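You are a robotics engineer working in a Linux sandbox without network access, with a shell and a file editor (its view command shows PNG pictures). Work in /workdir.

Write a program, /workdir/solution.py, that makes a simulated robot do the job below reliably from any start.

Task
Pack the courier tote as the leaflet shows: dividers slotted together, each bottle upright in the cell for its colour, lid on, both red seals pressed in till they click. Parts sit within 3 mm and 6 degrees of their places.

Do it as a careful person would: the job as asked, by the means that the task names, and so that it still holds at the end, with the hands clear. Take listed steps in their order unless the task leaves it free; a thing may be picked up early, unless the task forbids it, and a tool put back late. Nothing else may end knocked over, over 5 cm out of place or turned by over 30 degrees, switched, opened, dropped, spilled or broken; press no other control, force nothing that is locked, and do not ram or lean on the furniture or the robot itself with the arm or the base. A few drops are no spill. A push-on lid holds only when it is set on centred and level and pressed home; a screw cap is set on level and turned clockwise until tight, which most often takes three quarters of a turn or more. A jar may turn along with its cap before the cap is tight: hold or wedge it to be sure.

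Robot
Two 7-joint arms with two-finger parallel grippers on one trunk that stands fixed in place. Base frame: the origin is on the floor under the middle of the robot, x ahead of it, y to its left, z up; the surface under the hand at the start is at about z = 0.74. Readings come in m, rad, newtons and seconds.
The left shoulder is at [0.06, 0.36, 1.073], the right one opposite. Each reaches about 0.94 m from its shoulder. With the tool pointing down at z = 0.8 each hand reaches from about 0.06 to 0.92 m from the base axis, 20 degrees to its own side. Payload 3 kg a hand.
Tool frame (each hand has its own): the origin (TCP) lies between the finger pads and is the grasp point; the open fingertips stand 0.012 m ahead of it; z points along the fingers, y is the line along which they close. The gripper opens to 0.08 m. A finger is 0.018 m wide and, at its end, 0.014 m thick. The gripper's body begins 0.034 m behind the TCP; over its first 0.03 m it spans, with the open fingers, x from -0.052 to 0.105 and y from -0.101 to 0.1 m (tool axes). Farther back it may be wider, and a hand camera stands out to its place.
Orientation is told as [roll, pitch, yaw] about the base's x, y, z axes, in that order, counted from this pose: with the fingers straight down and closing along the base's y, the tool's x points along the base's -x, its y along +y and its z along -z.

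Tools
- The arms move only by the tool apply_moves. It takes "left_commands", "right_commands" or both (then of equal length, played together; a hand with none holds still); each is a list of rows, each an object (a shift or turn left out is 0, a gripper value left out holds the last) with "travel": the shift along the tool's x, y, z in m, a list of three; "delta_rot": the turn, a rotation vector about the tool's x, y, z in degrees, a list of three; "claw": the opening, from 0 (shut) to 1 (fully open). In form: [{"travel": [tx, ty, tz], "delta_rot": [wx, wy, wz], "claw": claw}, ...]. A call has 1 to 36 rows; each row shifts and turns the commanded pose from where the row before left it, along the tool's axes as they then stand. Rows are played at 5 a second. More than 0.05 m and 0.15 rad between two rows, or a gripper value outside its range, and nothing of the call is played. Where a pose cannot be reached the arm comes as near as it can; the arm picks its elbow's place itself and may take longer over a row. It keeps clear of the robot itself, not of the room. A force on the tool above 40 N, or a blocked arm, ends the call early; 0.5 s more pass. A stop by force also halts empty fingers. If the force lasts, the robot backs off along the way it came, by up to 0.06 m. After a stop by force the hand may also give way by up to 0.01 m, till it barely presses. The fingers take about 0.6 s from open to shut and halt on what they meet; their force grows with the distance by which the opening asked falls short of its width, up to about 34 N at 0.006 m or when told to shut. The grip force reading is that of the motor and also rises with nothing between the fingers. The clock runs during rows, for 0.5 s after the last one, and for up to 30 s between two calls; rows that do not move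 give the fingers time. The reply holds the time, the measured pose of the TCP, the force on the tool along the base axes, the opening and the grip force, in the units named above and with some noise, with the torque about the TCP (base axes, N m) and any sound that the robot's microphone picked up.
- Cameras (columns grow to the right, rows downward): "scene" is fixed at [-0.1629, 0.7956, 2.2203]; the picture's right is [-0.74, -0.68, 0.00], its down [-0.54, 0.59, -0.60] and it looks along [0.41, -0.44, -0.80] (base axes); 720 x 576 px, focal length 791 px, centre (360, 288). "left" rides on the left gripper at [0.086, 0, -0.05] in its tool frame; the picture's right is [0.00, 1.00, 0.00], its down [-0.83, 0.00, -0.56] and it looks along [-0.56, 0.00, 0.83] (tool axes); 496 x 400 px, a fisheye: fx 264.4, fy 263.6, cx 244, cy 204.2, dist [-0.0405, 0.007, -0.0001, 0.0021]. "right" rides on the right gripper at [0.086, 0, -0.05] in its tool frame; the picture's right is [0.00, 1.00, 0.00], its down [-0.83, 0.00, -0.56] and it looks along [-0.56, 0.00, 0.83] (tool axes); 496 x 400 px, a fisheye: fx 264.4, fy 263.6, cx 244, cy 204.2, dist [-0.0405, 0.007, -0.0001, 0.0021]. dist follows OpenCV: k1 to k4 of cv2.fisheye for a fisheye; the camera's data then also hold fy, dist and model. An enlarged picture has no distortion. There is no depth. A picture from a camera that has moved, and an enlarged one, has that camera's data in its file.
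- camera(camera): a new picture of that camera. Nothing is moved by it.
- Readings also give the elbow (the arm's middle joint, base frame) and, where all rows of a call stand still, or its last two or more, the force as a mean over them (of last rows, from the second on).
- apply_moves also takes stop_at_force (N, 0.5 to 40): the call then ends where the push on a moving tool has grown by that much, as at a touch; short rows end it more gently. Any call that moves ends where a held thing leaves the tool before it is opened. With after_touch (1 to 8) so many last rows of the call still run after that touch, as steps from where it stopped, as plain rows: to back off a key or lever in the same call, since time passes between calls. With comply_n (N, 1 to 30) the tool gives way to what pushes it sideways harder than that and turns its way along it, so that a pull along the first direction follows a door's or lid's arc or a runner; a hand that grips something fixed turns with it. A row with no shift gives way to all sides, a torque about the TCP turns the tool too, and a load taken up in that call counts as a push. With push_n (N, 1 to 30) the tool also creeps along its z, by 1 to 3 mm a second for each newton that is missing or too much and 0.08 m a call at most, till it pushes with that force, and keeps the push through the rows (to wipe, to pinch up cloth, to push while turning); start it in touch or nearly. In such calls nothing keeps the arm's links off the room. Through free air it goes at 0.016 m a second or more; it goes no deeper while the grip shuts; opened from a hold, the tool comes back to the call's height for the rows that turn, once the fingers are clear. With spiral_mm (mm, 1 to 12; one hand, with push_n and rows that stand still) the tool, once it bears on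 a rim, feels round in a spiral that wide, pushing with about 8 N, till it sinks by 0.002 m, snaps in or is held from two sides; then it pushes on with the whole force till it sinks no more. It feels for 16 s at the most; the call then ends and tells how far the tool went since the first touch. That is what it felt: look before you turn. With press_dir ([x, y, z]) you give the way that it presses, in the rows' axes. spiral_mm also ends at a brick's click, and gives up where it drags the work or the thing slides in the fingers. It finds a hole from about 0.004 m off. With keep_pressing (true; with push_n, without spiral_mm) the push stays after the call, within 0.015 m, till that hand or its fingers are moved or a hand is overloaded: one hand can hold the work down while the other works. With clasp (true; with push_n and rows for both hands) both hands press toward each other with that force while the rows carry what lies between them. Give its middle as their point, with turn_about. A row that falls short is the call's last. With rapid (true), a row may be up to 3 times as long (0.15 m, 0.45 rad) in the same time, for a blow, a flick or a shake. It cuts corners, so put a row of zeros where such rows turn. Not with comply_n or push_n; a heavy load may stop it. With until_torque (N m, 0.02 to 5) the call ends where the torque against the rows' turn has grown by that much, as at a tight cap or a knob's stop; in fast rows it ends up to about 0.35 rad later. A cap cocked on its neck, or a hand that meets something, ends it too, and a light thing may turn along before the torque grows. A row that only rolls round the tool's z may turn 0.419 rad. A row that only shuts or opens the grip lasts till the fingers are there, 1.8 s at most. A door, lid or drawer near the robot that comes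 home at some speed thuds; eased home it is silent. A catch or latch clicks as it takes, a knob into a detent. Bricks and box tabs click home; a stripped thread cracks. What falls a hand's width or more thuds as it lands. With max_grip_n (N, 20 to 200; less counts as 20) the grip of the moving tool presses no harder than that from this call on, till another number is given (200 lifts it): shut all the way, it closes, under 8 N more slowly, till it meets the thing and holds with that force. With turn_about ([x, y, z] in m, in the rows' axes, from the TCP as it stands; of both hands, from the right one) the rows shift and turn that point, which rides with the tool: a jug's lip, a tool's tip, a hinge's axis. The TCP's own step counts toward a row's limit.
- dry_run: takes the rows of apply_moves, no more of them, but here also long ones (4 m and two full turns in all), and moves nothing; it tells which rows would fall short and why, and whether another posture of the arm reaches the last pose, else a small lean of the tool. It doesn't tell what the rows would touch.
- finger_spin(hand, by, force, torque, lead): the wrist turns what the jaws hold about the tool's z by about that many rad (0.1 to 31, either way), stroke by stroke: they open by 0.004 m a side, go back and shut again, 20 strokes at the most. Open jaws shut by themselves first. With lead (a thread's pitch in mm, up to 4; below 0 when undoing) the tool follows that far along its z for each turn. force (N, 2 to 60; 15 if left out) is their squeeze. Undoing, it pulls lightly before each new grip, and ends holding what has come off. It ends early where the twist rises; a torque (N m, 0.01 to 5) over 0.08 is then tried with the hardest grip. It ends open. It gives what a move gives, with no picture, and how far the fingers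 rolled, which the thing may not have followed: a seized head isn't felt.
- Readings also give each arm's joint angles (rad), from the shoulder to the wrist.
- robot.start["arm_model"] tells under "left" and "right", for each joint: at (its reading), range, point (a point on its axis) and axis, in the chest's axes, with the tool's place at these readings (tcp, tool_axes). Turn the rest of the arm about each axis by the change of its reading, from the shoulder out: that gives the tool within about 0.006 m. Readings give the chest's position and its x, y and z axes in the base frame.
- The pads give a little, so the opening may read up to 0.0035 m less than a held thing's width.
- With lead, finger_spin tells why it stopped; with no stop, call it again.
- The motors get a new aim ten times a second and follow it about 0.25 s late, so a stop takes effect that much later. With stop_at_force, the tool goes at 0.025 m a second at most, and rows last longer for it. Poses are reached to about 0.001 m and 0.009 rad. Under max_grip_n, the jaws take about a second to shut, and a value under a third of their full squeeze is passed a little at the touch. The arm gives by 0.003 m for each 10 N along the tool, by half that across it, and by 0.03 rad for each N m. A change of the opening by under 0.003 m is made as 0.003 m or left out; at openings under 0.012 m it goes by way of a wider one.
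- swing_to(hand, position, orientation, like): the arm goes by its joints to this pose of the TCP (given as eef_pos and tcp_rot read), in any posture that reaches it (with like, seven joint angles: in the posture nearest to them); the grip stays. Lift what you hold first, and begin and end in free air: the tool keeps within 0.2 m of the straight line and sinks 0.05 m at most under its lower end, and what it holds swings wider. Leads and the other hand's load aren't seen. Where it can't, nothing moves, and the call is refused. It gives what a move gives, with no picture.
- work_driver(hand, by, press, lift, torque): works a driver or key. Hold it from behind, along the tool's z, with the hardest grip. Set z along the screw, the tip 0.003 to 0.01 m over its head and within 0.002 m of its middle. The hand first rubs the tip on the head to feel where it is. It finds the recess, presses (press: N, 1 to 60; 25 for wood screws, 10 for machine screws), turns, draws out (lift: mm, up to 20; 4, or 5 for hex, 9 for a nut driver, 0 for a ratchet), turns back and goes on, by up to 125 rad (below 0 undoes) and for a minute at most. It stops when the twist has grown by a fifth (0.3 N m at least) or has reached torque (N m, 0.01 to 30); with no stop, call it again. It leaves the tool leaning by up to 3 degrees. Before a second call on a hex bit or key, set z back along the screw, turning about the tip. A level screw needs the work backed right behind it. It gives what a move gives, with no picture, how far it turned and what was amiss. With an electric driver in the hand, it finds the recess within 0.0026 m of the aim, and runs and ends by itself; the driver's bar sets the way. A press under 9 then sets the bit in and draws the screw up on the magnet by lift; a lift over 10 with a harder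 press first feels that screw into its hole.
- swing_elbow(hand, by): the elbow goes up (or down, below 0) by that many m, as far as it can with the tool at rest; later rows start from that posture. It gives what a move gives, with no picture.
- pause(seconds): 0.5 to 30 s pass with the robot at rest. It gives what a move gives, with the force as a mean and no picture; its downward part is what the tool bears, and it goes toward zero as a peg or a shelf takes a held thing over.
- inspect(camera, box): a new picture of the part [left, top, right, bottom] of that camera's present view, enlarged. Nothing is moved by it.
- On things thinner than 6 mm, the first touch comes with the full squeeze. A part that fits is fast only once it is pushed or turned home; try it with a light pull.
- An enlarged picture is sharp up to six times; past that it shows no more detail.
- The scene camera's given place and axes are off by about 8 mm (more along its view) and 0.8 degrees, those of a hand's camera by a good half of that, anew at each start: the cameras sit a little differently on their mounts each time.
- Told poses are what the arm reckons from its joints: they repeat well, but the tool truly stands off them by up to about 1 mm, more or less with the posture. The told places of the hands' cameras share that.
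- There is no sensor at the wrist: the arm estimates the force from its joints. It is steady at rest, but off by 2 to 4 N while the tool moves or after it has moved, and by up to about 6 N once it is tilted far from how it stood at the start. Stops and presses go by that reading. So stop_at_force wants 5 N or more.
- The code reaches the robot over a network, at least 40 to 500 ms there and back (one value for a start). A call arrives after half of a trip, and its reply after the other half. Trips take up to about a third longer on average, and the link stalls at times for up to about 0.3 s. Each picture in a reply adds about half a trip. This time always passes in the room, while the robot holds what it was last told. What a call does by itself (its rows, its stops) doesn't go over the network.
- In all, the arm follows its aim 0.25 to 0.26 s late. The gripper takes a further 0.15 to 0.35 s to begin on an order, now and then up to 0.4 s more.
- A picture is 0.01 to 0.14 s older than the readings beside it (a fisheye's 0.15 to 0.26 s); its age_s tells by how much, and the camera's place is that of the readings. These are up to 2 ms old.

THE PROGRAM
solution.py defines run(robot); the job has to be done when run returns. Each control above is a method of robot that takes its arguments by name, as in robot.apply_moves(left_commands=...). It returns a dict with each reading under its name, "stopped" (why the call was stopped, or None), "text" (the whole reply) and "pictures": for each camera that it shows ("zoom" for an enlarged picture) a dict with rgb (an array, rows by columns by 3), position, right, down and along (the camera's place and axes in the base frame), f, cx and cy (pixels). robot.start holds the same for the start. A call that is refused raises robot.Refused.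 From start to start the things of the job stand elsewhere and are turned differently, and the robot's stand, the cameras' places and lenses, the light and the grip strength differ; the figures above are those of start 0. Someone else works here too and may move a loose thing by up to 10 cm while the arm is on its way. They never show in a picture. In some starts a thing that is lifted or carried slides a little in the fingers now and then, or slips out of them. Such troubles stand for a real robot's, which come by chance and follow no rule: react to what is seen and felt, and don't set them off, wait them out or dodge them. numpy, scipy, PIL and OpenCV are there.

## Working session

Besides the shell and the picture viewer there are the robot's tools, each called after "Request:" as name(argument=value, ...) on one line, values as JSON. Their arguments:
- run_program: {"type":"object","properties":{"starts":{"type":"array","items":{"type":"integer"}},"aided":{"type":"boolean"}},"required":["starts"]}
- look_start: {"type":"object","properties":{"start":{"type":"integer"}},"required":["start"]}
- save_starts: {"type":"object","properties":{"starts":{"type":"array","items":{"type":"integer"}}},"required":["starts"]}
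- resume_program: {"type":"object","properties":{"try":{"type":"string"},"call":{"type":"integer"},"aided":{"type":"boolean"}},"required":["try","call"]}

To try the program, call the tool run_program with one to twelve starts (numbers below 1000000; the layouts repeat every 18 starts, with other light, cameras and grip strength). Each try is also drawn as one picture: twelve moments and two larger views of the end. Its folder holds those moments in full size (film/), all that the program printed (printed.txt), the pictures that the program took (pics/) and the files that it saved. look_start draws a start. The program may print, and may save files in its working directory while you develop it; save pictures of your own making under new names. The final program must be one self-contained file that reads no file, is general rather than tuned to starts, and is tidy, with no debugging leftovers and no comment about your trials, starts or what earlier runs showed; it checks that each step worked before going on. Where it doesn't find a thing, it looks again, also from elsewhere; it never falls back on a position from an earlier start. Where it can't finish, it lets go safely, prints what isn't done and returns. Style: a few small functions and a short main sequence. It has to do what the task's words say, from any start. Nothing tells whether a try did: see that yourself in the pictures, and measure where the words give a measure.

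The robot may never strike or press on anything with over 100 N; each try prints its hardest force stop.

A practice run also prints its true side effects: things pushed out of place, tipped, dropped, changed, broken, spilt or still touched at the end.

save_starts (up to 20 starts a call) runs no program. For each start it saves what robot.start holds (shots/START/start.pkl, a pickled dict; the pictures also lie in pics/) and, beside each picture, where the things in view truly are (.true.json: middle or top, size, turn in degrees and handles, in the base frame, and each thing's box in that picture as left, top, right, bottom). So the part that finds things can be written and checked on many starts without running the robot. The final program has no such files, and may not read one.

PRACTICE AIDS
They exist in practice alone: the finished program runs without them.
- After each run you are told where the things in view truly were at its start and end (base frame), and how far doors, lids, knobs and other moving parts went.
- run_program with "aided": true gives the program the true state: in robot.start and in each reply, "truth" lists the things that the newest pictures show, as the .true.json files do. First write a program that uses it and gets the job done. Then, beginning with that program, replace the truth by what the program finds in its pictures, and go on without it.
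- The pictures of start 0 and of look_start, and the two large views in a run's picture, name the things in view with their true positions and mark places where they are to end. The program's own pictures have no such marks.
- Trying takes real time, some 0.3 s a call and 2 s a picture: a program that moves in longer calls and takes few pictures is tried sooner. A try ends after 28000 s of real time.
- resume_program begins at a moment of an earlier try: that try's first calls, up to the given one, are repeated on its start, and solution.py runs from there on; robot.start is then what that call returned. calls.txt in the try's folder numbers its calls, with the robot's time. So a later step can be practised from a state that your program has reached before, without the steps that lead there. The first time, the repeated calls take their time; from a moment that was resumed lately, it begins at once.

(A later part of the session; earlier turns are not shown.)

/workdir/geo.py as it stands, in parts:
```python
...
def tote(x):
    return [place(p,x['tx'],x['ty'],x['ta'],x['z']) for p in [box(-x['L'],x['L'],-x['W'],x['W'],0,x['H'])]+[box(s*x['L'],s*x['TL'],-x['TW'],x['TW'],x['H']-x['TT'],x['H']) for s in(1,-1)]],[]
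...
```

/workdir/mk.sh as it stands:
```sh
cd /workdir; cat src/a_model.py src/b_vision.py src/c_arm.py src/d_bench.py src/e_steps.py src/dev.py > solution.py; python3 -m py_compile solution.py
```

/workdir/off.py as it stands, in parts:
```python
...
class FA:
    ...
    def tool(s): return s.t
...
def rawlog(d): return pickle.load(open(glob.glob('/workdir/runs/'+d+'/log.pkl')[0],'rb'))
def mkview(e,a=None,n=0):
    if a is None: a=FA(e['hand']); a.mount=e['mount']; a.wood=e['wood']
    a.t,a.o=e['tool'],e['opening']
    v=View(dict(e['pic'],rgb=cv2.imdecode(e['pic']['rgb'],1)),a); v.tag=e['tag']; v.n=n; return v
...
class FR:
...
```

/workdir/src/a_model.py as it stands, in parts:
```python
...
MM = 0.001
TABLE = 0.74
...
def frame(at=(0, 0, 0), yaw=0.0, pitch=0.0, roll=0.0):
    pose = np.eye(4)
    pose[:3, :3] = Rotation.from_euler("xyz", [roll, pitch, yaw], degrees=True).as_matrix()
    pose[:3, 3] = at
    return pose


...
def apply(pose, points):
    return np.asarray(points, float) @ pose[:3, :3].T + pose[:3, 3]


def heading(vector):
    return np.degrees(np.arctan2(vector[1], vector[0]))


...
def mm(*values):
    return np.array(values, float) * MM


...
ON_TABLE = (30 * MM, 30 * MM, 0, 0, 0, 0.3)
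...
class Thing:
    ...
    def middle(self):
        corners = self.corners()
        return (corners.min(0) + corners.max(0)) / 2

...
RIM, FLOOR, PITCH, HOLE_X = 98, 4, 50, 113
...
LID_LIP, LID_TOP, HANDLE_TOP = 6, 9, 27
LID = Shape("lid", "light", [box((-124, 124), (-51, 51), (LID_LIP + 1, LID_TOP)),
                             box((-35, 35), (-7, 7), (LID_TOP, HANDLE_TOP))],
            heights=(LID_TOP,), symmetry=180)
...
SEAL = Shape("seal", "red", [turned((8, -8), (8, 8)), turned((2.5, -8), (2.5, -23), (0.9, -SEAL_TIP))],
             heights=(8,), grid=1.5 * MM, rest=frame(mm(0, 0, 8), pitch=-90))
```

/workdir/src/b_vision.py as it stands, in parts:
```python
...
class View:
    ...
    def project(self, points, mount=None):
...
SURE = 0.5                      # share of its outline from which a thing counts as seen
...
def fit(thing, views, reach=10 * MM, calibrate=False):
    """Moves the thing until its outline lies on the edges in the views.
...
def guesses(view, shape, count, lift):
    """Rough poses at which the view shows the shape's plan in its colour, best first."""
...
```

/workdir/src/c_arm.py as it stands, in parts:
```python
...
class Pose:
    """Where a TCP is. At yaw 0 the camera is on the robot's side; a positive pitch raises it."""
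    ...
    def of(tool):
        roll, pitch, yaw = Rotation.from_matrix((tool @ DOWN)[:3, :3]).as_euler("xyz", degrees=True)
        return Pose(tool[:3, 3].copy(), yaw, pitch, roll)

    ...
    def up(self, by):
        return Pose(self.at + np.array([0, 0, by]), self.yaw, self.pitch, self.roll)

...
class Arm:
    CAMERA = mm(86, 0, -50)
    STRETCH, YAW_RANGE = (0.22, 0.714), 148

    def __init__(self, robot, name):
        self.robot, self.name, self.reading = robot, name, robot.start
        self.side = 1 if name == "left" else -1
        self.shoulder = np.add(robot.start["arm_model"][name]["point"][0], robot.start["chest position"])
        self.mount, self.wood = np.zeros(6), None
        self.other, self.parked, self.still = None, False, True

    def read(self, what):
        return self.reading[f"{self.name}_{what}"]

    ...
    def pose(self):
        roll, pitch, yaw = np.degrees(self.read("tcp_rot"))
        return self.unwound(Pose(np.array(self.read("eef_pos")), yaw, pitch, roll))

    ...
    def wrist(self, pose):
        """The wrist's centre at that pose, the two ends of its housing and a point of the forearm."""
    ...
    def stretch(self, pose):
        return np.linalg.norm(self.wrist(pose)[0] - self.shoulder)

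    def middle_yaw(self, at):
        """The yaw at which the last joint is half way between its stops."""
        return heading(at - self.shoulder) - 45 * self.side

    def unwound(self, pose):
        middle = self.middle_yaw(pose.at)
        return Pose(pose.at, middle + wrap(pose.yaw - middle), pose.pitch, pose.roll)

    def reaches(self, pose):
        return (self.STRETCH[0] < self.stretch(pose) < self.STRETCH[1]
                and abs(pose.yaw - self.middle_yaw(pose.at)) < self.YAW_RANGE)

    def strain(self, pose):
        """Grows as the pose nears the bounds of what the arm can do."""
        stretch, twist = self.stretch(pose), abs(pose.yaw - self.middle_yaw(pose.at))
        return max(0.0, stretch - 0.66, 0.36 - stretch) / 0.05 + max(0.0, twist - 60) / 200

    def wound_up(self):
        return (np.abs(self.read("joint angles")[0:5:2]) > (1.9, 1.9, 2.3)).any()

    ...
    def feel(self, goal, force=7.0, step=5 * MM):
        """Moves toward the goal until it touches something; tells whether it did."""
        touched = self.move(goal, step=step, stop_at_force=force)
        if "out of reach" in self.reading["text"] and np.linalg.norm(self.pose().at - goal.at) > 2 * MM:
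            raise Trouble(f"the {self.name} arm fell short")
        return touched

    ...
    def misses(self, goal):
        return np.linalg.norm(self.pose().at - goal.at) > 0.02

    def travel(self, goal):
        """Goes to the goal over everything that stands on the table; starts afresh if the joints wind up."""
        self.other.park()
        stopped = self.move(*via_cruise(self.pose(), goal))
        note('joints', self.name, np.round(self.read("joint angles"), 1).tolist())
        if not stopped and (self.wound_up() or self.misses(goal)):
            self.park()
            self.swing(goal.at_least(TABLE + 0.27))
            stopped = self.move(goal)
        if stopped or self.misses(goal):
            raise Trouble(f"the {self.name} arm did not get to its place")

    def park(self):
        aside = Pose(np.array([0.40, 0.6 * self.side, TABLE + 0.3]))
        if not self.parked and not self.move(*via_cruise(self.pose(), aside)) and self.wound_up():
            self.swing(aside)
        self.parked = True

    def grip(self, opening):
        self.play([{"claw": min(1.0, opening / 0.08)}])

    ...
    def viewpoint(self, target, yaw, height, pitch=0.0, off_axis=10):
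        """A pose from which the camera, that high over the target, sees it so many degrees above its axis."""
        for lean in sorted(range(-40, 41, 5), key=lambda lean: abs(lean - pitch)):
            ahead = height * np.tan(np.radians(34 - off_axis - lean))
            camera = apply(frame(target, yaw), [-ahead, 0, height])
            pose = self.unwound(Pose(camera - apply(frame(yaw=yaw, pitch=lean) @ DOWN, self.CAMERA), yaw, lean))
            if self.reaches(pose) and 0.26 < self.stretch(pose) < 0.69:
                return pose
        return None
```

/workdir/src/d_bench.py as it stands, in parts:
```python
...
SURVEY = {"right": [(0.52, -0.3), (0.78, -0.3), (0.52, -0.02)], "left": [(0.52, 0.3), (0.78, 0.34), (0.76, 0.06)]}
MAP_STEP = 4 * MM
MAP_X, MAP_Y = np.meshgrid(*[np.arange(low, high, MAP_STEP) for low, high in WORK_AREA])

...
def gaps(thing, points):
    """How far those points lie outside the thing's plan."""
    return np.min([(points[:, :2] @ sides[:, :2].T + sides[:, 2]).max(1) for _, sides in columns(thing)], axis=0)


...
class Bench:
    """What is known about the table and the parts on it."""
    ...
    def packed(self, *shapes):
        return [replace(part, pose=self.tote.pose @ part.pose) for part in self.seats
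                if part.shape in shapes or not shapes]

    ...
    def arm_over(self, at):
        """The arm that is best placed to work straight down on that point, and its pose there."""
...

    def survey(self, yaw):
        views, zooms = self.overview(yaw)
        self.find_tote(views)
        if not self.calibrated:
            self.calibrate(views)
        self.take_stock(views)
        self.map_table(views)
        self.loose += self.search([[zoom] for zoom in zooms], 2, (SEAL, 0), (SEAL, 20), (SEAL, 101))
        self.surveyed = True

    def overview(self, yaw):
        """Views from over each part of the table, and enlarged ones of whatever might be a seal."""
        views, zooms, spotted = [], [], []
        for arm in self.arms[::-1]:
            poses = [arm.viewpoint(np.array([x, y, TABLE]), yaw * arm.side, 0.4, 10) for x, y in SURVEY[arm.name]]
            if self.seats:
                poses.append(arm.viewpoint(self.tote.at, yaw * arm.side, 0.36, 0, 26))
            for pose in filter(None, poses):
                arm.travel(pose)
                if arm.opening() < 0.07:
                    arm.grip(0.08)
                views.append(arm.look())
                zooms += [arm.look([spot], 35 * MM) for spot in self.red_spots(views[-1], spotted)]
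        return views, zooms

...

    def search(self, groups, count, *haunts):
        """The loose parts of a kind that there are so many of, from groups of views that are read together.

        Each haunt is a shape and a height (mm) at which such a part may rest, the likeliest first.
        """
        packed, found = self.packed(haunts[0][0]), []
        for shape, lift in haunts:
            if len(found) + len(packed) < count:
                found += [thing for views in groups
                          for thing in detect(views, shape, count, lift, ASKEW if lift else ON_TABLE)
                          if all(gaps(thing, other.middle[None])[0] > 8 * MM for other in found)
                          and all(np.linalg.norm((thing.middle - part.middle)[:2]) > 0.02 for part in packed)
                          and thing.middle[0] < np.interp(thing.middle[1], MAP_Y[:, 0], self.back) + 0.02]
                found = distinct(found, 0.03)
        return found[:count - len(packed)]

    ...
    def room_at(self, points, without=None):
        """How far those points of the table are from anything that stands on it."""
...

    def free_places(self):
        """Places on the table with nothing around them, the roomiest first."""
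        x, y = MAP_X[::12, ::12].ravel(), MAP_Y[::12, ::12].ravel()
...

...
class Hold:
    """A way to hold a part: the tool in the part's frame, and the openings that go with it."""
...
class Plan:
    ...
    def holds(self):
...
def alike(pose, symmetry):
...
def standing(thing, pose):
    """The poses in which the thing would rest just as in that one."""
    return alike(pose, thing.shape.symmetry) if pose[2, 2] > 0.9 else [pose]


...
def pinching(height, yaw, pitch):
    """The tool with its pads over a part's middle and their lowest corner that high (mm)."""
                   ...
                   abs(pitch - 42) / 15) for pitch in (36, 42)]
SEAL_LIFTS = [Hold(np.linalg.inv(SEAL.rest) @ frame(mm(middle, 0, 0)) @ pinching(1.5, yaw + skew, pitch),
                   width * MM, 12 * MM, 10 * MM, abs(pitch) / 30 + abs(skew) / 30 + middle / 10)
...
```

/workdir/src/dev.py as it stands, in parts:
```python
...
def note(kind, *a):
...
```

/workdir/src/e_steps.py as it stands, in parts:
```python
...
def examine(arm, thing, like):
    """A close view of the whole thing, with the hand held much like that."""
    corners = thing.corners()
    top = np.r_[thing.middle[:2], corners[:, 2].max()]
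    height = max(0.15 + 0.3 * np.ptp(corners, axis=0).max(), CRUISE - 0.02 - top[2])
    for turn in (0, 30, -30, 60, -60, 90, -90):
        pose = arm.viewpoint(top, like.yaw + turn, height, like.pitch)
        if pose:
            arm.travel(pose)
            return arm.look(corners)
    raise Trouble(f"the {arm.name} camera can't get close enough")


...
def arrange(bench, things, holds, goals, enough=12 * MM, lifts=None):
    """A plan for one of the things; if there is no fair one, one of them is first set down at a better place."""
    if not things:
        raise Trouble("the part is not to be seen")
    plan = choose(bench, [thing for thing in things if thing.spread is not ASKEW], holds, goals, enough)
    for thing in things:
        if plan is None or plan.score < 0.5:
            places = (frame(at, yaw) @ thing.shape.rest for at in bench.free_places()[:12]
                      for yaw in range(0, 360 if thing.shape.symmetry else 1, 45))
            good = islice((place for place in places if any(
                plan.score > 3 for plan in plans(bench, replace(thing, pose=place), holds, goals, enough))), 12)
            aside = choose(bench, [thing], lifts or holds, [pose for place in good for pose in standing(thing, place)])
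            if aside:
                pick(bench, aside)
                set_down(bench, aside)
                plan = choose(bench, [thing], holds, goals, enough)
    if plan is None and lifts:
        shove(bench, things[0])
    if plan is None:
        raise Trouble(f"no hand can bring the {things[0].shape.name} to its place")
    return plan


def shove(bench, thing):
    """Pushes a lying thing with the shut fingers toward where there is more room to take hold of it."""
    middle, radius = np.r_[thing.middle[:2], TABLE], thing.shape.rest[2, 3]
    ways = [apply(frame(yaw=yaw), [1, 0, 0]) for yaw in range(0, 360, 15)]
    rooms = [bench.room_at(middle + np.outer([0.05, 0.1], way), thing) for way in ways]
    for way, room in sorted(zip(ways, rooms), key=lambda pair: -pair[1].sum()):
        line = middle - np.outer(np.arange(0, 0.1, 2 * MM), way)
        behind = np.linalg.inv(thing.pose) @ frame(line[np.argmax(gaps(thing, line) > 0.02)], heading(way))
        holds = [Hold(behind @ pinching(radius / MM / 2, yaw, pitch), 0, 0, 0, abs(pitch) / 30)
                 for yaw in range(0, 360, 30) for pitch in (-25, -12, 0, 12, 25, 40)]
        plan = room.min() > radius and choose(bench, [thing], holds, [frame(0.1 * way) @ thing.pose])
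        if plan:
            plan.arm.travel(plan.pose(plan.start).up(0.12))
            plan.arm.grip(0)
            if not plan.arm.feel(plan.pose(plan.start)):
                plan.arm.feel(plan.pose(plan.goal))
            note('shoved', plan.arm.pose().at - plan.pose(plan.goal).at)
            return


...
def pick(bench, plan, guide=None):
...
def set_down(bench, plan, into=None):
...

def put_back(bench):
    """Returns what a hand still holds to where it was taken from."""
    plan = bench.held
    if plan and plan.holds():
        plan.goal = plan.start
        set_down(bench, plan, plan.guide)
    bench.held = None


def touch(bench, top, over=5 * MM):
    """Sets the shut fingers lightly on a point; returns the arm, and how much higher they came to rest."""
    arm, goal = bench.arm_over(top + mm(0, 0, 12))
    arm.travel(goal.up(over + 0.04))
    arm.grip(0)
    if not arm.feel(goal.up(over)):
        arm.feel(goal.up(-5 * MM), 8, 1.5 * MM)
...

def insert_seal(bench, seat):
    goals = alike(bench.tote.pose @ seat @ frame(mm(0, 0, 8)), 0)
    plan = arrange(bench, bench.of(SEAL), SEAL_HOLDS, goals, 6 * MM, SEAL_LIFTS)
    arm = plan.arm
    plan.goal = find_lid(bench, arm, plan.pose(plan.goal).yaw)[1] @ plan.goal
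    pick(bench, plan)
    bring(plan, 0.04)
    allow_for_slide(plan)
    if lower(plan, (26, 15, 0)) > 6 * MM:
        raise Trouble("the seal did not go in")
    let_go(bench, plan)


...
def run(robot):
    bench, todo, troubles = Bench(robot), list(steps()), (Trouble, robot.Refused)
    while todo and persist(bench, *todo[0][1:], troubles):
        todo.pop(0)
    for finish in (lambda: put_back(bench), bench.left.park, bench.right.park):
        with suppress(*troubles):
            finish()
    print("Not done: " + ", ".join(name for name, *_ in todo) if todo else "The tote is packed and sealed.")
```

View /workdir/v/b.png

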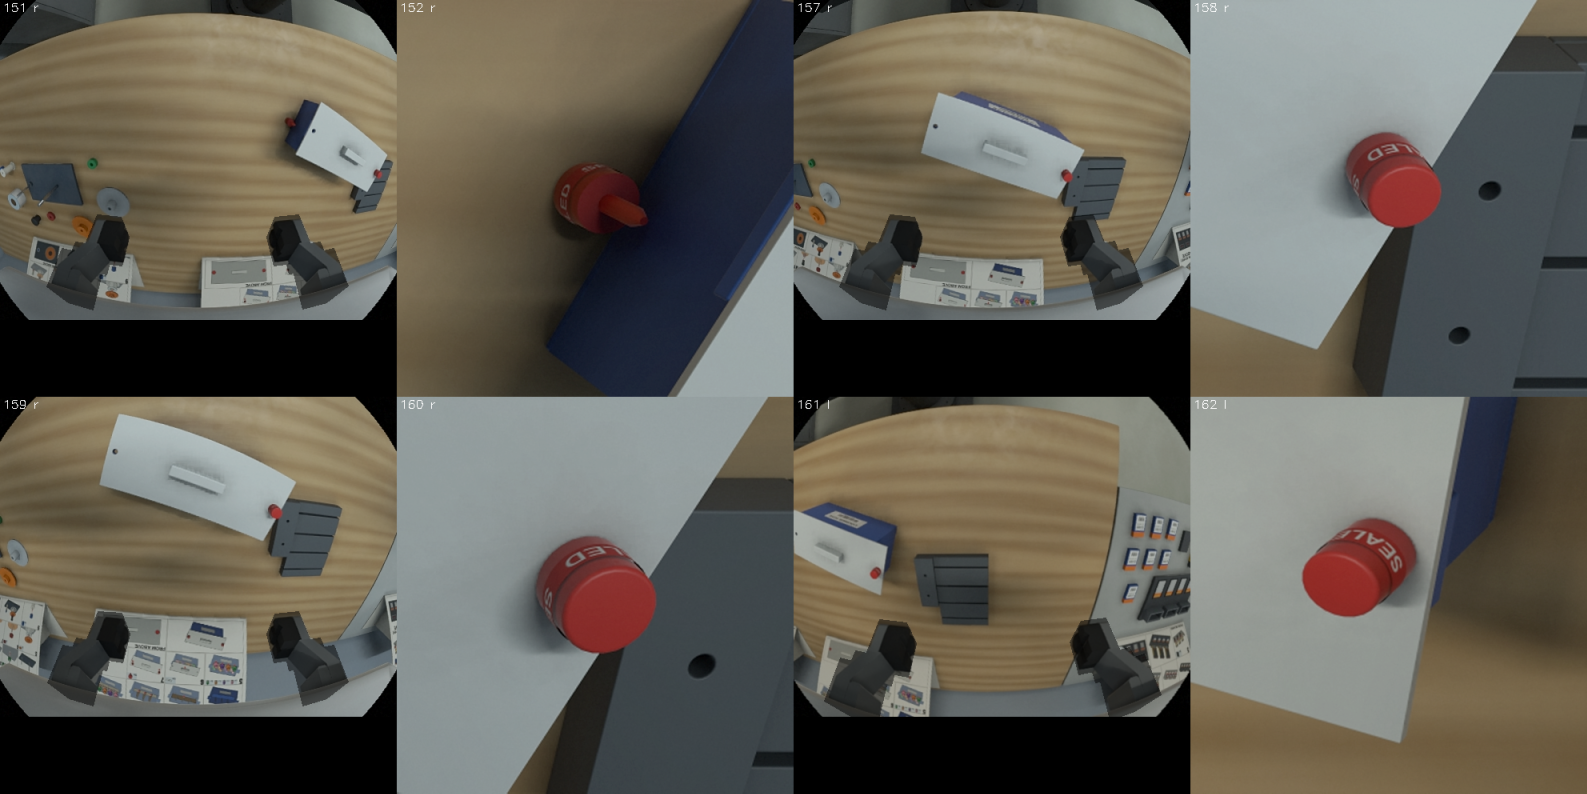

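View /workdir/v/a.png

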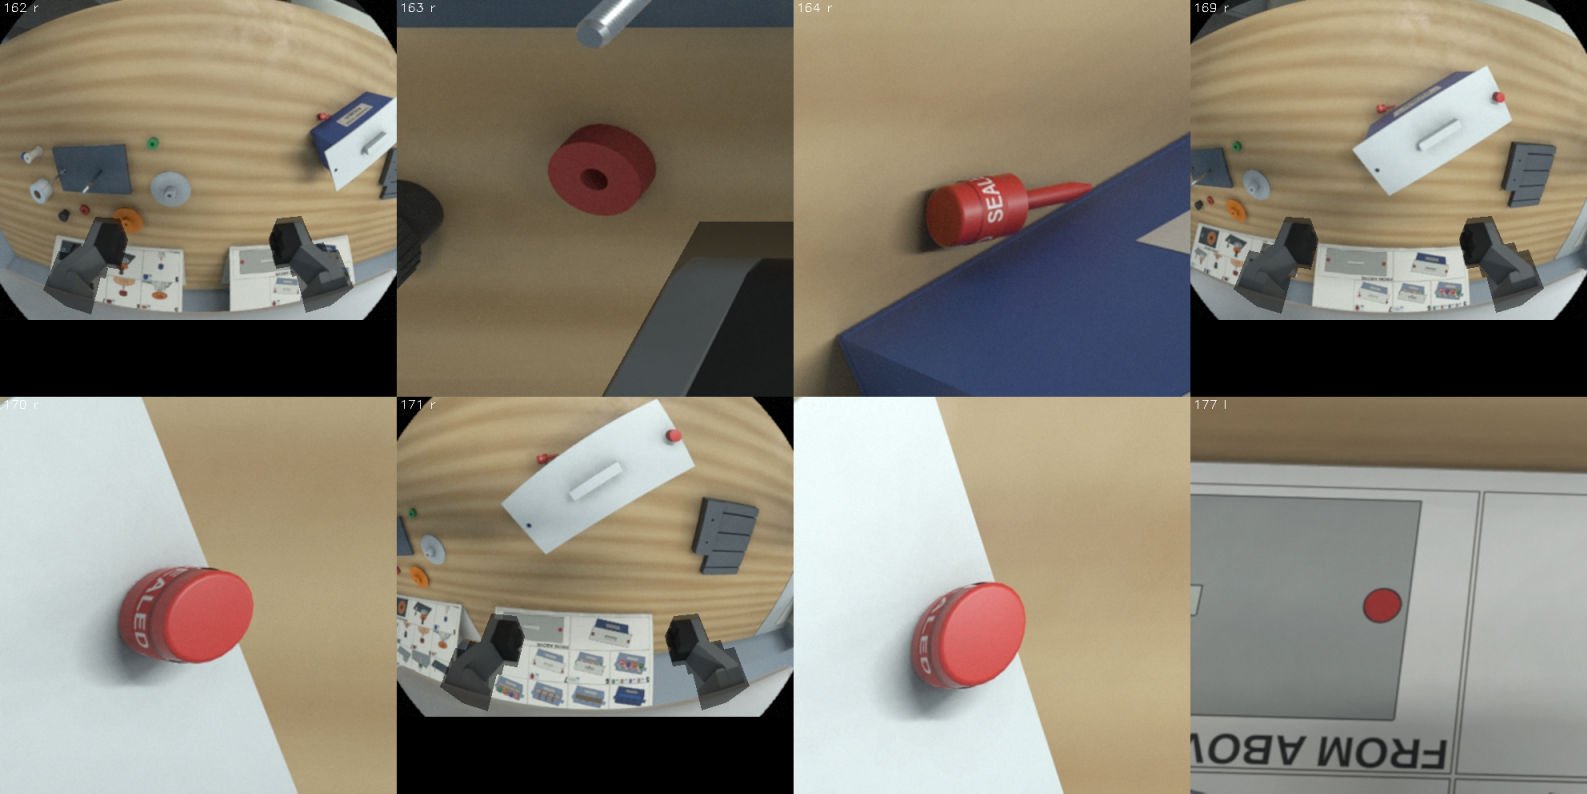

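```bash
cd /workdir && cat > t31.py <<'E'
from off import *
import re,ast
b=Bench(FR(0))
def bend(self,pose):
    reach=self.wrist(pose)[0]-self.shoulder; d=np.linalg.norm(reach)
    slope=np.degrees(np.arccos(min((d*d+0.0475)/(0.786*d),1))-np.arcsin(reach[2]/d))+12
    return -pose.tool()[:3,2]@frame(yaw=heading(reach),pitch=slope)[:3,2]
rows=[]
for f in glob.glob('runs/015*/trace.txt'):
    L=open(f).read().split('\n'); j=None
    for l in L:
        m=re.search(r' (joints|swung) (\w+) (\[.*\])',l)
        if m and m[1]=='joints': j=(m[2],ast.literal_eval(m[3]))
        m=re.search(r'(brought) #\d+ (\[.*?\]) y(\S+) p(\S+) r(\S+)',l)
        if m:
            arm=getattr(b,j[0]); p=Pose(np.array(ast.literal_eval(m[2]))/1000,float(m[3]),float(m[4]))
            rows.append((round(bend(arm,p),2),round(arm.stretch(p),2),f[9:16],j,m[2],m[3],m[4]))
rows.sort()
for r in rows[:30]: print(r)
J=np.array([ast.literal_eval(m[1]) for f in glob.glob('runs/015*/trace.txt') for m in re.finditer(r' joints \w+ (\[.*\])',open(f).read())])
print(np.percentile(J,[0,1,5,50,95,99,100],axis=0))
print(FR(0).start['arm_model']['left']['range'])
E
python3 t31.py
```

```text
(np.float64(-0.52), np.float64(0.39), 'start54', ('right', [-0.5, 0.6, 1.1, 2.3, -2.3, 0.6, 2.0]), '[559.1, -39.9, 900.1]', '19.2', '-48.0')
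(np.float64(-0.51), np.float64(0.43), 'start36', ('right', [0.0, 0.6, 0.9, 2.1, -2.4, 0.3, 2.0]), '[435.0, 144.6, 900.0]', '49.5', '-48.6')
(np.float64(-0.5), np.float64(0.41), 'start52', ('left', [0.5, 0.5, 0.2, 2.4, 0.5, -0.6, -0.3]), '[585.1, 41.2, 898.4]', '-22.3', '-47.7')
(np.float64(-0.33), np.float64(0.52), 'start30', ('right', [0.9, 0.7, -0.3, 2.0, -0.0, -0.3, 0.3]), '[663.1, 35.8, 898.1]', '25.9', '-47.7')
(np.float64(-0.31), np.float64(0.47), 'start24', ('left', [0.2, 0.5, 0.5, 2.0, -1.9, 0.5, 2.1]), '[564.9, -73.5, 898.9]', '-14.2', '-48.2')
(np.float64(-0.31), np.float64(0.5), 'start51', ('left', [1.4, 0.8, -0.8, 2.1, -0.1, -0.3, 0.8]), '[621.6, -53.0, 899.6]', '-16.1', '-48.2')
(np.float64(-0.28), np.float64(0.41), 'start44', ('right', [-0.8, 0.8, 1.2, 2.4, 0.5, -0.2, -1.6]), '[609.4, -137.7, 898.1]', '58.1', '-48.1')
(np.float64(-0.28), np.float64(0.53), 'start20', ('left', [1.1, 0.8, -0.6, 1.9, -0.3, -0.3, 0.8]), '[677.1, -33.1, 899.6]', '-17.4', '-48.1')
(np.float64(-0.15), np.float64(0.36), 'start53', ('right', [-0.1, 0.2, 0.7, 2.4, 1.6, 0.5, -2.4]), '[466.3, -29.2, 898.7]', '87.4', '-48.2')
(np.float64(-0.15), np.float64(0.56), 'start37', ('left', [1.4, 0.9, -0.7, 1.8, 0.2, -0.1, 0.6]), '[628.9, -146.1, 898.7]', '-16.7', '-47.9')
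(np.float64(-0.14), np.float64(0.57), 'start55', ('left', [1.4, 0.9, -0.7, 1.8, 0.2, -0.1, 0.6]), '[629.7, -147.7, 899.2]', '-15.8', '-48.0')
(np.float64(-0.1), np.float64(0.42), 'start55', ('left', [0.5, 0.3, -0.0, 2.2, 1.6, 0.6, -2.3]), '[580.4, 77.9, 899.2]', '-75.9', '-47.9')
(np.float64(-0.09), np.float64(0.4), 'start37', ('right', [0.5, 0.4, -0.7, 2.3, 1.7, 1.1, -2.5]), '[603.6, -325.4, 872.5]', '60.4', '-54.8')
(np.float64(-0.09), np.float64(0.43), 'start37', ('left', [0.4, 0.3, 0.0, 2.2, 1.5, 0.6, -2.3]), '[583.3, 78.8, 898.2]', '-76.7', '-47.9')
(np.float64(-0.04), np.float64(0.39), 'start44', ('left', [0.6, 0.2, 0.1, 2.4, 1.5, 0.8, -2.4]), '[401.8, -54.9, 898.0]', '-107.5', '-53.7')
(np.float64(0.01), np.float64(0.64), 'start52', ('right', [0.8, 0.9, 0.1, 1.3, -1.3, 0.4, 1.5]), '[616.8, 260.1, 898.5]', '22.7', '-48.2')
(np.float64(0.19), np.float64(0.44), 'start20', ('left', [0.1, 0.5, 0.5, 2.3, 0.0, 0.2, -1.1]), '[497.9, 12.5, 807.2]', '-89.9', '-18.0')
(np.float64(0.21), np.float64(0.45), 'start20', ('left', [0.1, 0.5, 0.5, 2.3, 0.1, 0.2, -1.1]), '[508.7, 13.1, 804.7]', '-89.7', '-17.8')
(np.float64(0.22), np.float64(0.43), 'start24', ('left', [-1.1, 0.9, 1.2, 2.3, 0.0, 0.4, -1.6]), '[571.9, 158.5, 898.3]', '-89.6', '-47.8')
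(np.float64(0.34), np.float64(0.49), 'start51', ('left', [-0.4, 0.5, 0.5, 2.1, 0.9, 0.8, -2.2]), '[634.0, 177.2, 900.0]', '-91.3', '-47.9')
(np.float64(0.37), np.float64(0.37), 'start51', ('right', [-0.1, 0.3, 0.5, 2.4, 1.0, 1.0, -2.6]), '[413.4, -86.3, 872.0]', '119.6', '-54.5')
(np.float64(0.4), np.float64(0.47), 'start40', ('right', [0.2, 0.4, 0.5, 2.1, -0.9, 0.7, -1.4]), '[535.4, -0.4, 906.0]', '159.2', '23.2')
(np.float64(0.41), np.float64(0.4), 'start44', ('right', [0.3, 0.1, 0.3, 2.4, 0.2, 0.4, -1.0]), '[506.5, -98.8, 906.6]', '72.5', '-11.7')
(np.float64(0.43), np.float64(0.55), 'start20', ('left', [-0.5, 0.7, 0.7, 1.8, 0.6, 0.8, -2.0]), '[693.0, 197.7, 899.5]', '-92.2', '-48.3')
(np.float64(0.45), np.float64(0.48), 'start37', ('left', [0.7, 0.5, 0.1, 2.2, 0.2, 0.5, -1.7]), '[412.5, -83.8, 803.3]', '-134.9', '-9.0')
(np.float64(0.45), np.float64(0.48), 'start55', ('left', [0.7, 0.5, 0.1, 2.2, 0.2, 0.5, -1.7]), '[413.2, -83.4, 802.9]', '-135.0', '-8.9')
(np.float64(0.46), np.float64(0.34), 'start37', ('right', [1.5, 0.3, -0.8, 2.6, -0.6, 0.6, -0.7]), '[395.8, -196.0, 812.1]', '104.6', '34.7')
(np.float64(0.47), np.float64(0.34), 'start37', ('right', [0.6, 0.2, -0.0, 2.6, -0.8, 0.8, -0.4]), '[396.9, -196.3, 811.6]', '103.9', '34.8')
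(np.float64(0.47), np.float64(0.48), 'start24', ('left', [0.1, 0.4, 0.5, 2.1, -0.6, 0.6, 1.0]), '[571.1, 36.6, 905.7]', '0.8', '-11.9')
(np.float64(0.47), np.float64(0.48), 'start51', ('left', [0.4, 0.6, 0.4, 2.1, -0.5, 0.5, -1.1]), '[412.4, -84.0, 802.4]', '-134.8', '0.3')
[[-1.8 -1.2 -2.1  1.  -2.4 -0.6 -2.9]
 [-0.8 -0.4 -1.   1.1 -1.   0.2 -2.5]
 [-0.4 -0.2 -0.7  1.1 -0.7  0.7 -1.8]
 [ 0.1  0.4  0.4  1.9 -0.1  1.   0.1]
 [ 1.   0.8  1.   2.4  0.4  1.6  0.8]
 [ 1.5  1.   1.3  2.6  0.6  1.6  1.1]
 [ 2.7  1.4  2.3  2.6  2.7  1.7  2.1]]
[[-2.86234, 2.86234], [-1.72788, 1.72788], [-2.86234, 2.86234], [0.10472, 3.03687], [-2.86234, 2.86234], [-0.57596, 3.12414], [-3.64774, 2.07694]]
```

```bash
cd /workdir && rm -rf /tmp/src_015 && cp -r src /tmp/src_015 && python3 - <<'E'
import re
p='src/a_model.py'; s=open(p).read()
s=s.replace('''             heights=(8,), grid=1.5 * MM, rest=frame(mm(0, 0, 8), pitch=-90))
''','''             heights=(8,), grid=1.5 * MM, rest=frame(mm(0, 0, 8), pitch=-90))
UPENDED = replace(SEAL, heights=(16,), plan=[0], symmetry=0, rest=frame(mm(0, 0, 8), pitch=180))
''')
open(p,'w').write(s)
E
cat > t32.py <<'E'
from off import *
for run in sys.argv[1:]:
    L=rawlog(run); mounts={e['hand']:e['mount'] for e in L}; last=None; cnt=0
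    for n,e in enumerate(L):
        if 'dist' in e['pic']: last=e; continue
        if last is None or not np.allclose(last['tool'],e['tool'],atol=1e-3) or e['tool'][2,3]<1.0 or e['pic']['f']<1200: continue
        cnt+=1
        if cnt>45: break
        e['mount']=mounts[e['hand']]; v=mkview(e,n=n); out=[]
        for sh,lift,sp in ((SEAL,0,ON_TABLE),(UPENDED,0,ON_TABLE),(SEAL,101,ON_TABLE)):
            f=[fit(fit(replace(g,spread=sp),[v]),[v],4*MM) for g in guesses(v,sh,2,lift)]
            out.append(max(f,key=lambda t:t.seen) if f else None)
        if not any(o and o.seen>0.35 for o in out): continue
        T=[t for t in e['truth'] if 'red' in t['name']]
        t=min(T,key=lambda t:np.linalg.norm(v.project(np.array([t['centre']]))[0]-np.array(v.level.shape[::-1])/2)) if T else None
        print(run[4:],n,['%.2f'%o.seen if o else '-' for o in out],t and (t['name'],t['centre'],t.get('tilt')),np.round(max(filter(None,out),key=lambda o:o.seen).middle,3))
E
python3 t32.py 015_start40 015_start36 015_start51 015_start20
```

```text
start40 1 ['0.93', '0.23', '0.23'] ('red seal', [0.68, -0.052, 0.748], 91) [ 0.678 -0.052  0.748]
start40 5 ['0.94', '0.28', '0.20'] ('red seal', [0.68, -0.052, 0.748], 91) [ 0.678 -0.051  0.748]
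start40 7 ['0.45', '0.17', '0.21'] ('red seal', [0.676, 0.346, 0.748], 91) [0.672 0.347 0.748]
start40 9 ['1.00', '0.33', '0.28'] ('red seal', [0.676, 0.346, 0.748], 91) [0.677 0.345 0.748]
start40 69 ['0.94', '0.21', '0.22'] ('red seal', [0.68, -0.052, 0.748], 91) [ 0.677 -0.052  0.748]
start40 73 ['0.95', '0.28', '0.28'] ('red seal', [0.68, -0.052, 0.748], 91) [ 0.679 -0.051  0.748]
start40 76 ['0.91', '0.24', '0.21'] ('red seal', [0.676, 0.346, 0.748], 91) [0.676 0.343 0.748]
start40 78 ['0.80', '0.24', '0.13'] ('red seal', [0.676, 0.346, 0.748], 91) [0.676 0.343 0.748]
start40 152 ['0.39', '0.95', '0.21'] ('red seal', [0.503, -0.109, 0.758], 180) [ 0.502 -0.109  0.758]
start40 158 ['0.37', '0.30', '0.44'] ('red seal', [0.577, 0.106, 0.839], 0) [0.573 0.1   0.849]
start40 162 ['0.30', '0.26', '0.59'] ('red seal', [0.577, 0.106, 0.839], 0) [0.575 0.114 0.849]
start40 167 ['0.27', '0.51', '0.20'] ('red seal', [0.577, 0.106, 0.839], 0) [0.56  0.127 0.758]
start40 173 ['0.30', '0.96', '0.18'] ('red seal', [0.503, -0.109, 0.758], 180) [ 0.502 -0.109  0.758]
start40 182 ['0.35', '0.28', '0.44'] ('red seal', [0.577, 0.106, 0.839], 0) [0.575 0.113 0.849]
start40 187 ['0.39', '0.33', '0.27'] ('red seal', [0.577, 0.106, 0.839], 0) [0.554 0.146 0.748]
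start40 190 ['0.31', '0.33', '0.41'] ('red seal', [0.577, 0.106, 0.839], 0) [0.572 0.102 0.849]
start40 195 ['0.49', '0.97', '0.22'] ('red seal', [0.503, -0.109, 0.758], 180) [ 0.502 -0.11   0.758]
start40 198 ['0.51', '0.86', '0.20'] ('red seal', [0.503, -0.109, 0.758], 180) [ 0.502 -0.109  0.758]
start40 201 ['0.37', '0.27', '0.49'] ('red seal', [0.577, 0.106, 0.839], 0) [0.575 0.099 0.849]
start40 203 ['0.37', '0.34', '0.42'] ('red seal', [0.577, 0.106, 0.839], 0) [0.578 0.096 0.849]
start40 205 ['0.33', '0.26', '0.64'] ('red seal', [0.577, 0.106, 0.839], 0) [0.576 0.114 0.849]
start36 6 ['0.90', '0.12', '0.23'] ('red seal', [0.482, 0.365, 0.748], 91) [0.48  0.368 0.748]
start36 8 ['0.96', '0.43', '0.30'] ('red seal', [0.482, 0.365, 0.748], 91) [0.479 0.367 0.748]
start36 10 ['0.82', '0.42', '0.22'] ('red seal', [0.742, 0.415, 0.748], 91) [0.741 0.415 0.748]
start36 12 ['0.95', '0.25', '0.29'] ('red seal', [0.742, 0.415, 0.748], 91) [0.742 0.415 0.748]
start36 108 ['0.92', '0.39', '0.30'] ('red seal', [0.406, -0.19, 0.748], 91) [ 0.408 -0.188  0.748]
start36 109 ['0.92', '0.44', '0.30'] ('red seal', [0.406, -0.19, 0.748], 91) [ 0.408 -0.188  0.748]
start36 115 ['0.95', '0.18', '0.25'] ('red seal', [0.742, 0.415, 0.748], 91) [0.742 0.415 0.748]
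start36 117 ['0.80', '0.22', '0.22'] ('red seal', [0.742, 0.415, 0.748], 91) [0.741 0.415 0.748]
start36 132 ['0.92', '0.28', '0.31'] ('red seal', [0.481, -0.021, 0.748], 91) [ 0.484 -0.021  0.748]
start36 133 ['0.96', '0.29', '0.29'] ('red seal', [0.481, -0.021, 0.748], 91) [ 0.484 -0.021  0.748]
start36 141 ['0.94', '0.16', '0.24'] ('red seal', [0.742, 0.415, 0.748], 91) [0.742 0.415 0.748]
start36 143 ['0.80', '0.26', '0.25'] ('red seal', [0.742, 0.415, 0.748], 91) [0.741 0.415 0.748]
start36 164 ['0.94', '0.28', '0.23'] ('red seal', [0.481, -0.021, 0.748], 91) [ 0.484 -0.021  0.748]
start36 170 ['0.36', '0.28', '0.26'] ('red seal', [0.44, 0.151, 0.839], 0) [0.448 0.206 0.748]
start36 172 ['0.38', '0.39', '0.15'] ('red seal', [0.44, 0.151, 0.839], 0) [0.436 0.193 0.758]
start36 183 ['0.92', '0.23', '0.19'] ('red seal', [0.481, -0.021, 0.748], 91) [ 0.483 -0.021  0.748]
start36 188 ['0.83', '0.40', '0.22'] ('red seal', [0.481, -0.021, 0.748], 91) [ 0.482 -0.021  0.748]
start36 189 ['0.30', '0.39', '0.22'] ('red seal', [0.44, 0.151, 0.839], 0) [0.442 0.198 0.758]
start36 191 ['0.31', '0.46', '0.20'] ('red seal', [0.44, 0.151, 0.839], 0) [0.435 0.182 0.758]
start36 205 ['0.92', '0.29', '0.25'] ('red seal', [0.481, -0.021, 0.748], 91) [ 0.484 -0.021  0.748]
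start36 211 ['0.40', '0.28', '0.27'] ('red seal', [0.44, 0.151, 0.839], 0) [0.443 0.223 0.748]
start51 1 ['0.90', '0.22', '0.19'] ('red seal', [0.474, 0.076, 0.748], 91) [0.475 0.078 0.748]
start51 7 ['0.86', '0.29', '0.26'] ('red seal', [0.45, 0.174, 0.748], 91) [0.453 0.172 0.748]
start51 9 ['0.96', '0.39', '0.26'] ('red seal', [0.45, 0.174, 0.748], 91) [0.452 0.172 0.748]
start51 57 ['0.92', '0.21', '0.19'] ('red seal', [0.474, 0.076, 0.748], 91) [0.475 0.078 0.748]
start51 63 ['0.83', '0.25', '0.23'] ('red seal', [0.45, 0.174, 0.748], 91) [0.453 0.172 0.748]
start51 68 ['0.96', '0.32', '0.24'] ('red seal', [0.45, 0.174, 0.748], 91) [0.452 0.172 0.748]
start51 110 ['0.95', '0.23', '0.20'] ('red seal', [0.474, 0.076, 0.748], 91) [0.475 0.079 0.748]
start51 118 ['0.88', '0.33', '0.24'] ('red seal', [0.45, 0.174, 0.748], 91) [0.453 0.173 0.748]
start51 124 ['0.96', '0.40', '0.25'] ('red seal', [0.45, 0.174, 0.748], 91) [0.452 0.172 0.748]
start20 6 ['0.96', '0.42', '0.30'] ('red seal', [0.886, 0.323, 0.748], 91) [0.886 0.323 0.748]
start20 7 ['0.96', '0.42', '0.29'] ('red seal', [0.886, 0.323, 0.748], 91) [0.886 0.323 0.748]
start20 8 ['0.97', '0.35', '0.19'] ('red seal', [0.87, 0.481, 0.748], 91) [0.871 0.484 0.748]
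start20 118 ['0.79', '0.48', '0.22'] ('red seal', [0.424, 0.08, 0.748], 91) [0.42  0.079 0.748]
start20 120 ['0.29', '0.27', '0.36'] ('red seal', [0.693, 0.19, 0.839], 0) [0.685 0.187 0.849]
start20 122 ['0.31', '0.29', '0.62'] ('red seal', [0.693, 0.19, 0.839], 0) [0.685 0.19  0.849]
start20 124 ['0.27', '0.27', '0.39'] ('red seal', [0.693, 0.19, 0.839], 0) [0.695 0.199 0.849]
start20 128 ['0.39', '0.31', '0.32'] ('red seal', [0.693, 0.19, 0.839], 0) [0.716 0.232 0.748]
```

```bash
cd /workdir && python3 - <<'E'
def sub(p,a,b):
    s=open(p).read(); assert s.count(a)==1,(p,a,s.count(a)); open(p,'w').write(s.replace(a,b))
c='src/c_arm.py'; d='src/d_bench.py'; e='src/e_steps.py'
sub(c,'''    STRETCH, YAW_RANGE = (0.22, 0.714), 148
''','''    UPPER_ARM, FOREARM, STRETCH, YAW_RANGE = 0.327, 0.393, (0.22, 0.714), 148
''')
sub(c,'''    def middle_yaw(self, at):''','''    def bend(self, pose):
        """The sine of the angle by which the hand is bent down from the forearm's line, with the elbow up."""
        span = self.wrist(pose)[0] - self.shoulder
        length = np.linalg.norm(span)
        corner = (length ** 2 + self.FOREARM ** 2 - self.UPPER_ARM ** 2) / (2 * length * self.FOREARM)
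        slope = np.degrees(np.arccos(min(corner, 1.0)) - np.arcsin(span[2] / length)) + 12
        return -pose.tool()[:3, 2] @ frame(yaw=heading(span), pitch=slope)[:3, 2]

    def middle_yaw(self, at):''')
sub(c,'''        return (self.STRETCH[0] < self.stretch(pose) < self.STRETCH[1]
''','''        return (self.STRETCH[0] < self.stretch(pose) < self.STRETCH[1] and self.bend(pose) > -0.4
''')
sub(c,'''        return max(0.0, stretch - 0.66, 0.36 - stretch) / 0.05 + max(0.0, twist - 60) / 200
''','''        return (max(0.0, stretch - 0.66, 0.36 - stretch) / 0.05 + max(0.0, twist - 60) / 200
                + max(0.0, 0.15 - self.bend(pose)) * 1.5)
''')
sub(c,'''        """Goes to the goal over everything that stands on the table; starts afresh if the joints wind up."""''','''        """Goes to the goal over everything that stands on the table; starts afresh if it falls short."""''')
sub(c,'''        if not stopped and (self.wound_up() or self.misses(goal)):''','''        if not stopped and self.misses(goal):''')
sub(c,'''            if self.reaches(pose) and 0.26 < self.stretch(pose) < 0.69:''','''            if self.reaches(pose) and 0.26 < self.stretch(pose) < 0.69 and self.bend(pose) > 0.1:''')
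sub(d,'''MAP_STEP = 4 * MM
''','''AROUND_TOTE = mm((0, 85, 0), (210, 0, 0), (0, -85, 0), (-210, 0, 0))
MAP_STEP = 4 * MM
''')
sub(d,'''        self.loose += self.search([[zoom] for zoom in zooms], 2, (SEAL, 0), (SEAL, 20), (SEAL, 101))
''','''        haunts = (SEAL, 0), (UPENDED, 0), (SEAL, RIM - LID_LIP + LID_TOP), (SEAL, 20)
        self.loose += self.search([[zoom] for zoom in zooms], 2, *haunts, sure=0.7)
''')
sub(d,'''                poses.append(arm.viewpoint(self.tote.at, yaw * arm.side, 0.36, 0, 26))
''','''                poses.append(arm.viewpoint(self.tote.at, yaw * arm.side, 0.36, 0, 26))
                poses += [arm.viewpoint(at, heading(at - arm.shoulder), 0.3, 35, 0)
                          for at in apply(self.tote.pose, AROUND_TOTE) if at[1] * arm.side > 0]
''')
sub(d,'''    def search(self, groups, count, *haunts):''','''    def search(self, groups, count, *haunts, sure=SURE):''')
sub(d,'''                          if all(gaps(thing, other.middle[None])[0] > 8 * MM for other in found)
''','''                          if thing.seen > sure and all(gaps(thing, other.middle[None])[0] > 8 * MM for other in found)
''')
sub(d,"if pose[2, 2] > 0.9 else [pose]","if abs(pose[2, 2]) > 0.9 else [pose]")
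sub(d,'''SEAL_LIFTS = [''','''UPENDED_LIFTS = [Hold(np.linalg.inv(UPENDED.rest) @ pinching(2.5, 0, pitch), 16 * MM, 12 * MM, 10 * MM)
                 for pitch in (42, 20, 0, -18)]
SEAL_LIFTS = [''')
sub(e,'''    for turn in (0, 30, -30, 60, -60, 90, -90):
''','''    if arm.wound_up():
        arm.park()
    for turn in (0, 30, -30, 60, -60, 90, -90):
''')
sub(e,"plan.score > 3 for plan","plan.score > 2.5 for plan")
sub(e,'''    if plan is None and lifts:
        shove(bench, things[0])
''','''    if plan is None and lifts and not pull_tote(bench, things[0]):
        shove(bench, things[0])
''')
sub(e,'''def shove(bench, thing):''','''def pull_tote(bench, thing):
    """Draws the tote away from a thing that lies close by it; tells whether there was any use in that."""
    ground = apply(bench.tote.pose, mm(*product(range(-130, 131, 13), range(-60, 61, 20), [0])))
    shifts = [apply(frame(yaw=yaw), [length, 0, 0]) for yaw in range(0, 360, 15) for length in (0.04, 0.06, 0.08)]
    free = [shift for shift in shifts if bench.room_at(np.r_[ground + 0.7 * shift, ground + shift], bench.tote).min() > 0]
    shift = max(free, key=lambda shift: gaps(thing, ground + shift).min(), default=np.zeros(3))
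    if not gaps(thing, ground).min() < min(0.04, gaps(thing, ground + shift).min() - 0.02):
        return False
    at, opening = (mm(0, 0, RIM + 17), 26 * MM) if bench.packed(LID) else (mm(0, 49.75, RIM - 1), 14 * MM)
    arm, _ = bench.arm_over(bench.tote.at + mm(0, 0, RIM))
    pose = min((arm.unwound(Pose(apply(side, at), heading(side[:3, 0]))) for side in alike(bench.tote.pose, 180)),
               key=arm.strain)
    arm.travel(pose.up(0.06))
    arm.grip(opening)
    if not arm.feel(pose):
        arm.grip(0)
        arm.feel(replace(arm.pose(), at=pose.at + shift), force=20)
        note('pulled', shift, arm.pose().at - pose.at, arm.opening(), arm.read('wrist_force'))
        arm.grip(opening)
    return True


def shove(bench, thing):''')
sub(e,'''def insert_seal(bench, seat):
    goals''','''def lay_down(bench, seals):
    """Tilts a seal that stands on its head so far that it topples onto its side."""
    goals = [frame(at + mm(0, 0, 11), yaw, 120) for at in bench.free_places()[:8] for yaw in range(0, 360, 45)]
    plan = arrange(bench, seals, UPENDED_LIFTS[:1], goals, lifts=UPENDED_LIFTS)
    pick(bench, plan)
    set_down(bench, plan)


def insert_seal(bench, seat):
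    if bench.of(UPENDED):
        lay_down(bench, bench.of(UPENDED))
        bench.survey(0)
    goals''')
sub(e,'''def put_back(bench):
    """Returns what a hand still holds to where it was taken from."""
    plan = bench.held
    if plan and plan.holds():
        plan.goal = plan.start
        set_down(bench, plan, plan.guide)
    bench.held = None
''','''def put_back(bench):
    """Returns what a hand still holds to where it was taken from."""
    plan = bench.held
    if plan and plan.holds():
        plan.goal = plan.start
        set_down(bench, plan, plan.guide)
    bench.held = None


def put_aside(bench):
    """Sets what a hand still holds on a free part of the table."""
    for at in bench.free_places()[:1] if bench.held else ():
        bench.held.start[:2, 3], bench.held.guide = at[:2], None
        put_back(bench)
''')
sub(e,'''    for finish in (lambda: put_back(bench), bench.left.park, bench.right.park):''','''    for finish in (lambda: put_back(bench), lambda: put_aside(bench), bench.left.park, bench.right.park):''')
E
sh mk.sh; python3 - <<'E'
import sys; sys.path.insert(0,'/workdir')
from off import *
b=Bench(FR(0))
for x,y,yaw in ((0.686,0.077,89),(0.504,0.058,124),(0.509,-0.095,-17),(0.678,0.151,-93),(0.577,-0.025,177),(0.535,0,69)):
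    for at in apply(frame((x,y,TABLE),yaw),AROUND_TOTE):
        arm=b.left if at[1]>0 else b.right
        p=arm.viewpoint(at,heading(at-arm.shoulder),0.3,35,0)
        print(np.round(at[:2],2),arm.name,p and (np.round(p.at,2),p.pitch,np.round(apply(p.tool(),arm.CAMERA)-at,2)))
E
```

```text
[0.6  0.08] left (array([0.63, 0.07, 0.95]), 30, array([-0.02,  0.01,  0.3 ]))
[0.69 0.29] left (array([0.7 , 0.29, 0.96]), 25, array([-0.05,  0.01,  0.3 ]))
[0.77 0.08] left (array([0.72, 0.1 , 0.98]), 10, array([-0.12,  0.05,  0.3 ]))
[ 0.68 -0.13] right (array([ 0.69, -0.13,  0.96]), 25, array([-0.04, -0.02,  0.3 ]))
[0.43 0.01] left (array([ 0.47, -0.02,  0.95]), 35, array([ 0. , -0. ,  0.3]))
[0.39 0.23] left (array([0.43, 0.21, 0.95]), 35, array([ 0. , -0. ,  0.3]))
[0.57 0.11] left (array([0.62, 0.08, 0.95]), 35, array([ 0. , -0. ,  0.3]))
[ 0.62 -0.12] right (array([ 0.65, -0.1 ,  0.95]), 30, array([-0.02, -0.01,  0.3 ]))
[ 0.53 -0.01] right (array([0.57, 0.01, 0.95]), 35, array([0. , 0. , 0.3]))
[ 0.71 -0.16] right (array([ 0.7 , -0.16,  0.96]), 20, array([-0.07, -0.02,  0.3 ]))
[ 0.48 -0.18] right (array([ 0.53, -0.16,  0.95]), 35, array([0. , 0. , 0.3]))
[ 0.31 -0.03] right (array([0.34, 0.  , 0.95]), 35, array([0. , 0. , 0.3]))
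[0.76 0.15] left (array([0.73, 0.16, 0.97]), 15, array([-0.1 ,  0.03,  0.3 ]))
[ 0.67 -0.06] right (array([ 0.66, -0.06,  0.96]), 20, array([-0.07, -0.03,  0.3 ]))
[0.59 0.16] left (array([0.64, 0.14, 0.95]), 35, array([ 0. , -0. ,  0.3]))
[0.69 0.36] left (array([0.7 , 0.36, 0.96]), 25, array([-0.05, -0.  ,  0.3 ]))
[ 0.57 -0.11] right (array([ 0.61, -0.09,  0.95]), 35, array([0. , 0. , 0.3]))
[ 0.37 -0.01] right (array([0.4 , 0.02, 0.95]), 35, array([0. , 0. , 0.3]))
[0.58 0.06] left (array([0.61, 0.05, 0.95]), 30, array([-0.02,  0.01,  0.3 ]))
[ 0.79 -0.04] right (array([ 0.71, -0.07,  0.98]), 5, array([-0.15, -0.07,  0.3 ]))
[0.46 0.03] left (array([0.49, 0.  , 0.95]), 35, array([ 0. , -0. ,  0.3]))
[0.61 0.2 ] left (array([0.66, 0.18, 0.95]), 35, array([ 0.01, -0.  ,  0.3 ]))
[ 0.61 -0.03] right (array([ 0.62, -0.03,  0.96]), 25, array([-0.04, -0.02,  0.3 ]))
[ 0.46 -0.2 ] right (array([ 0.5 , -0.18,  0.95]), 35, array([0. , 0. , 0.3]))
```

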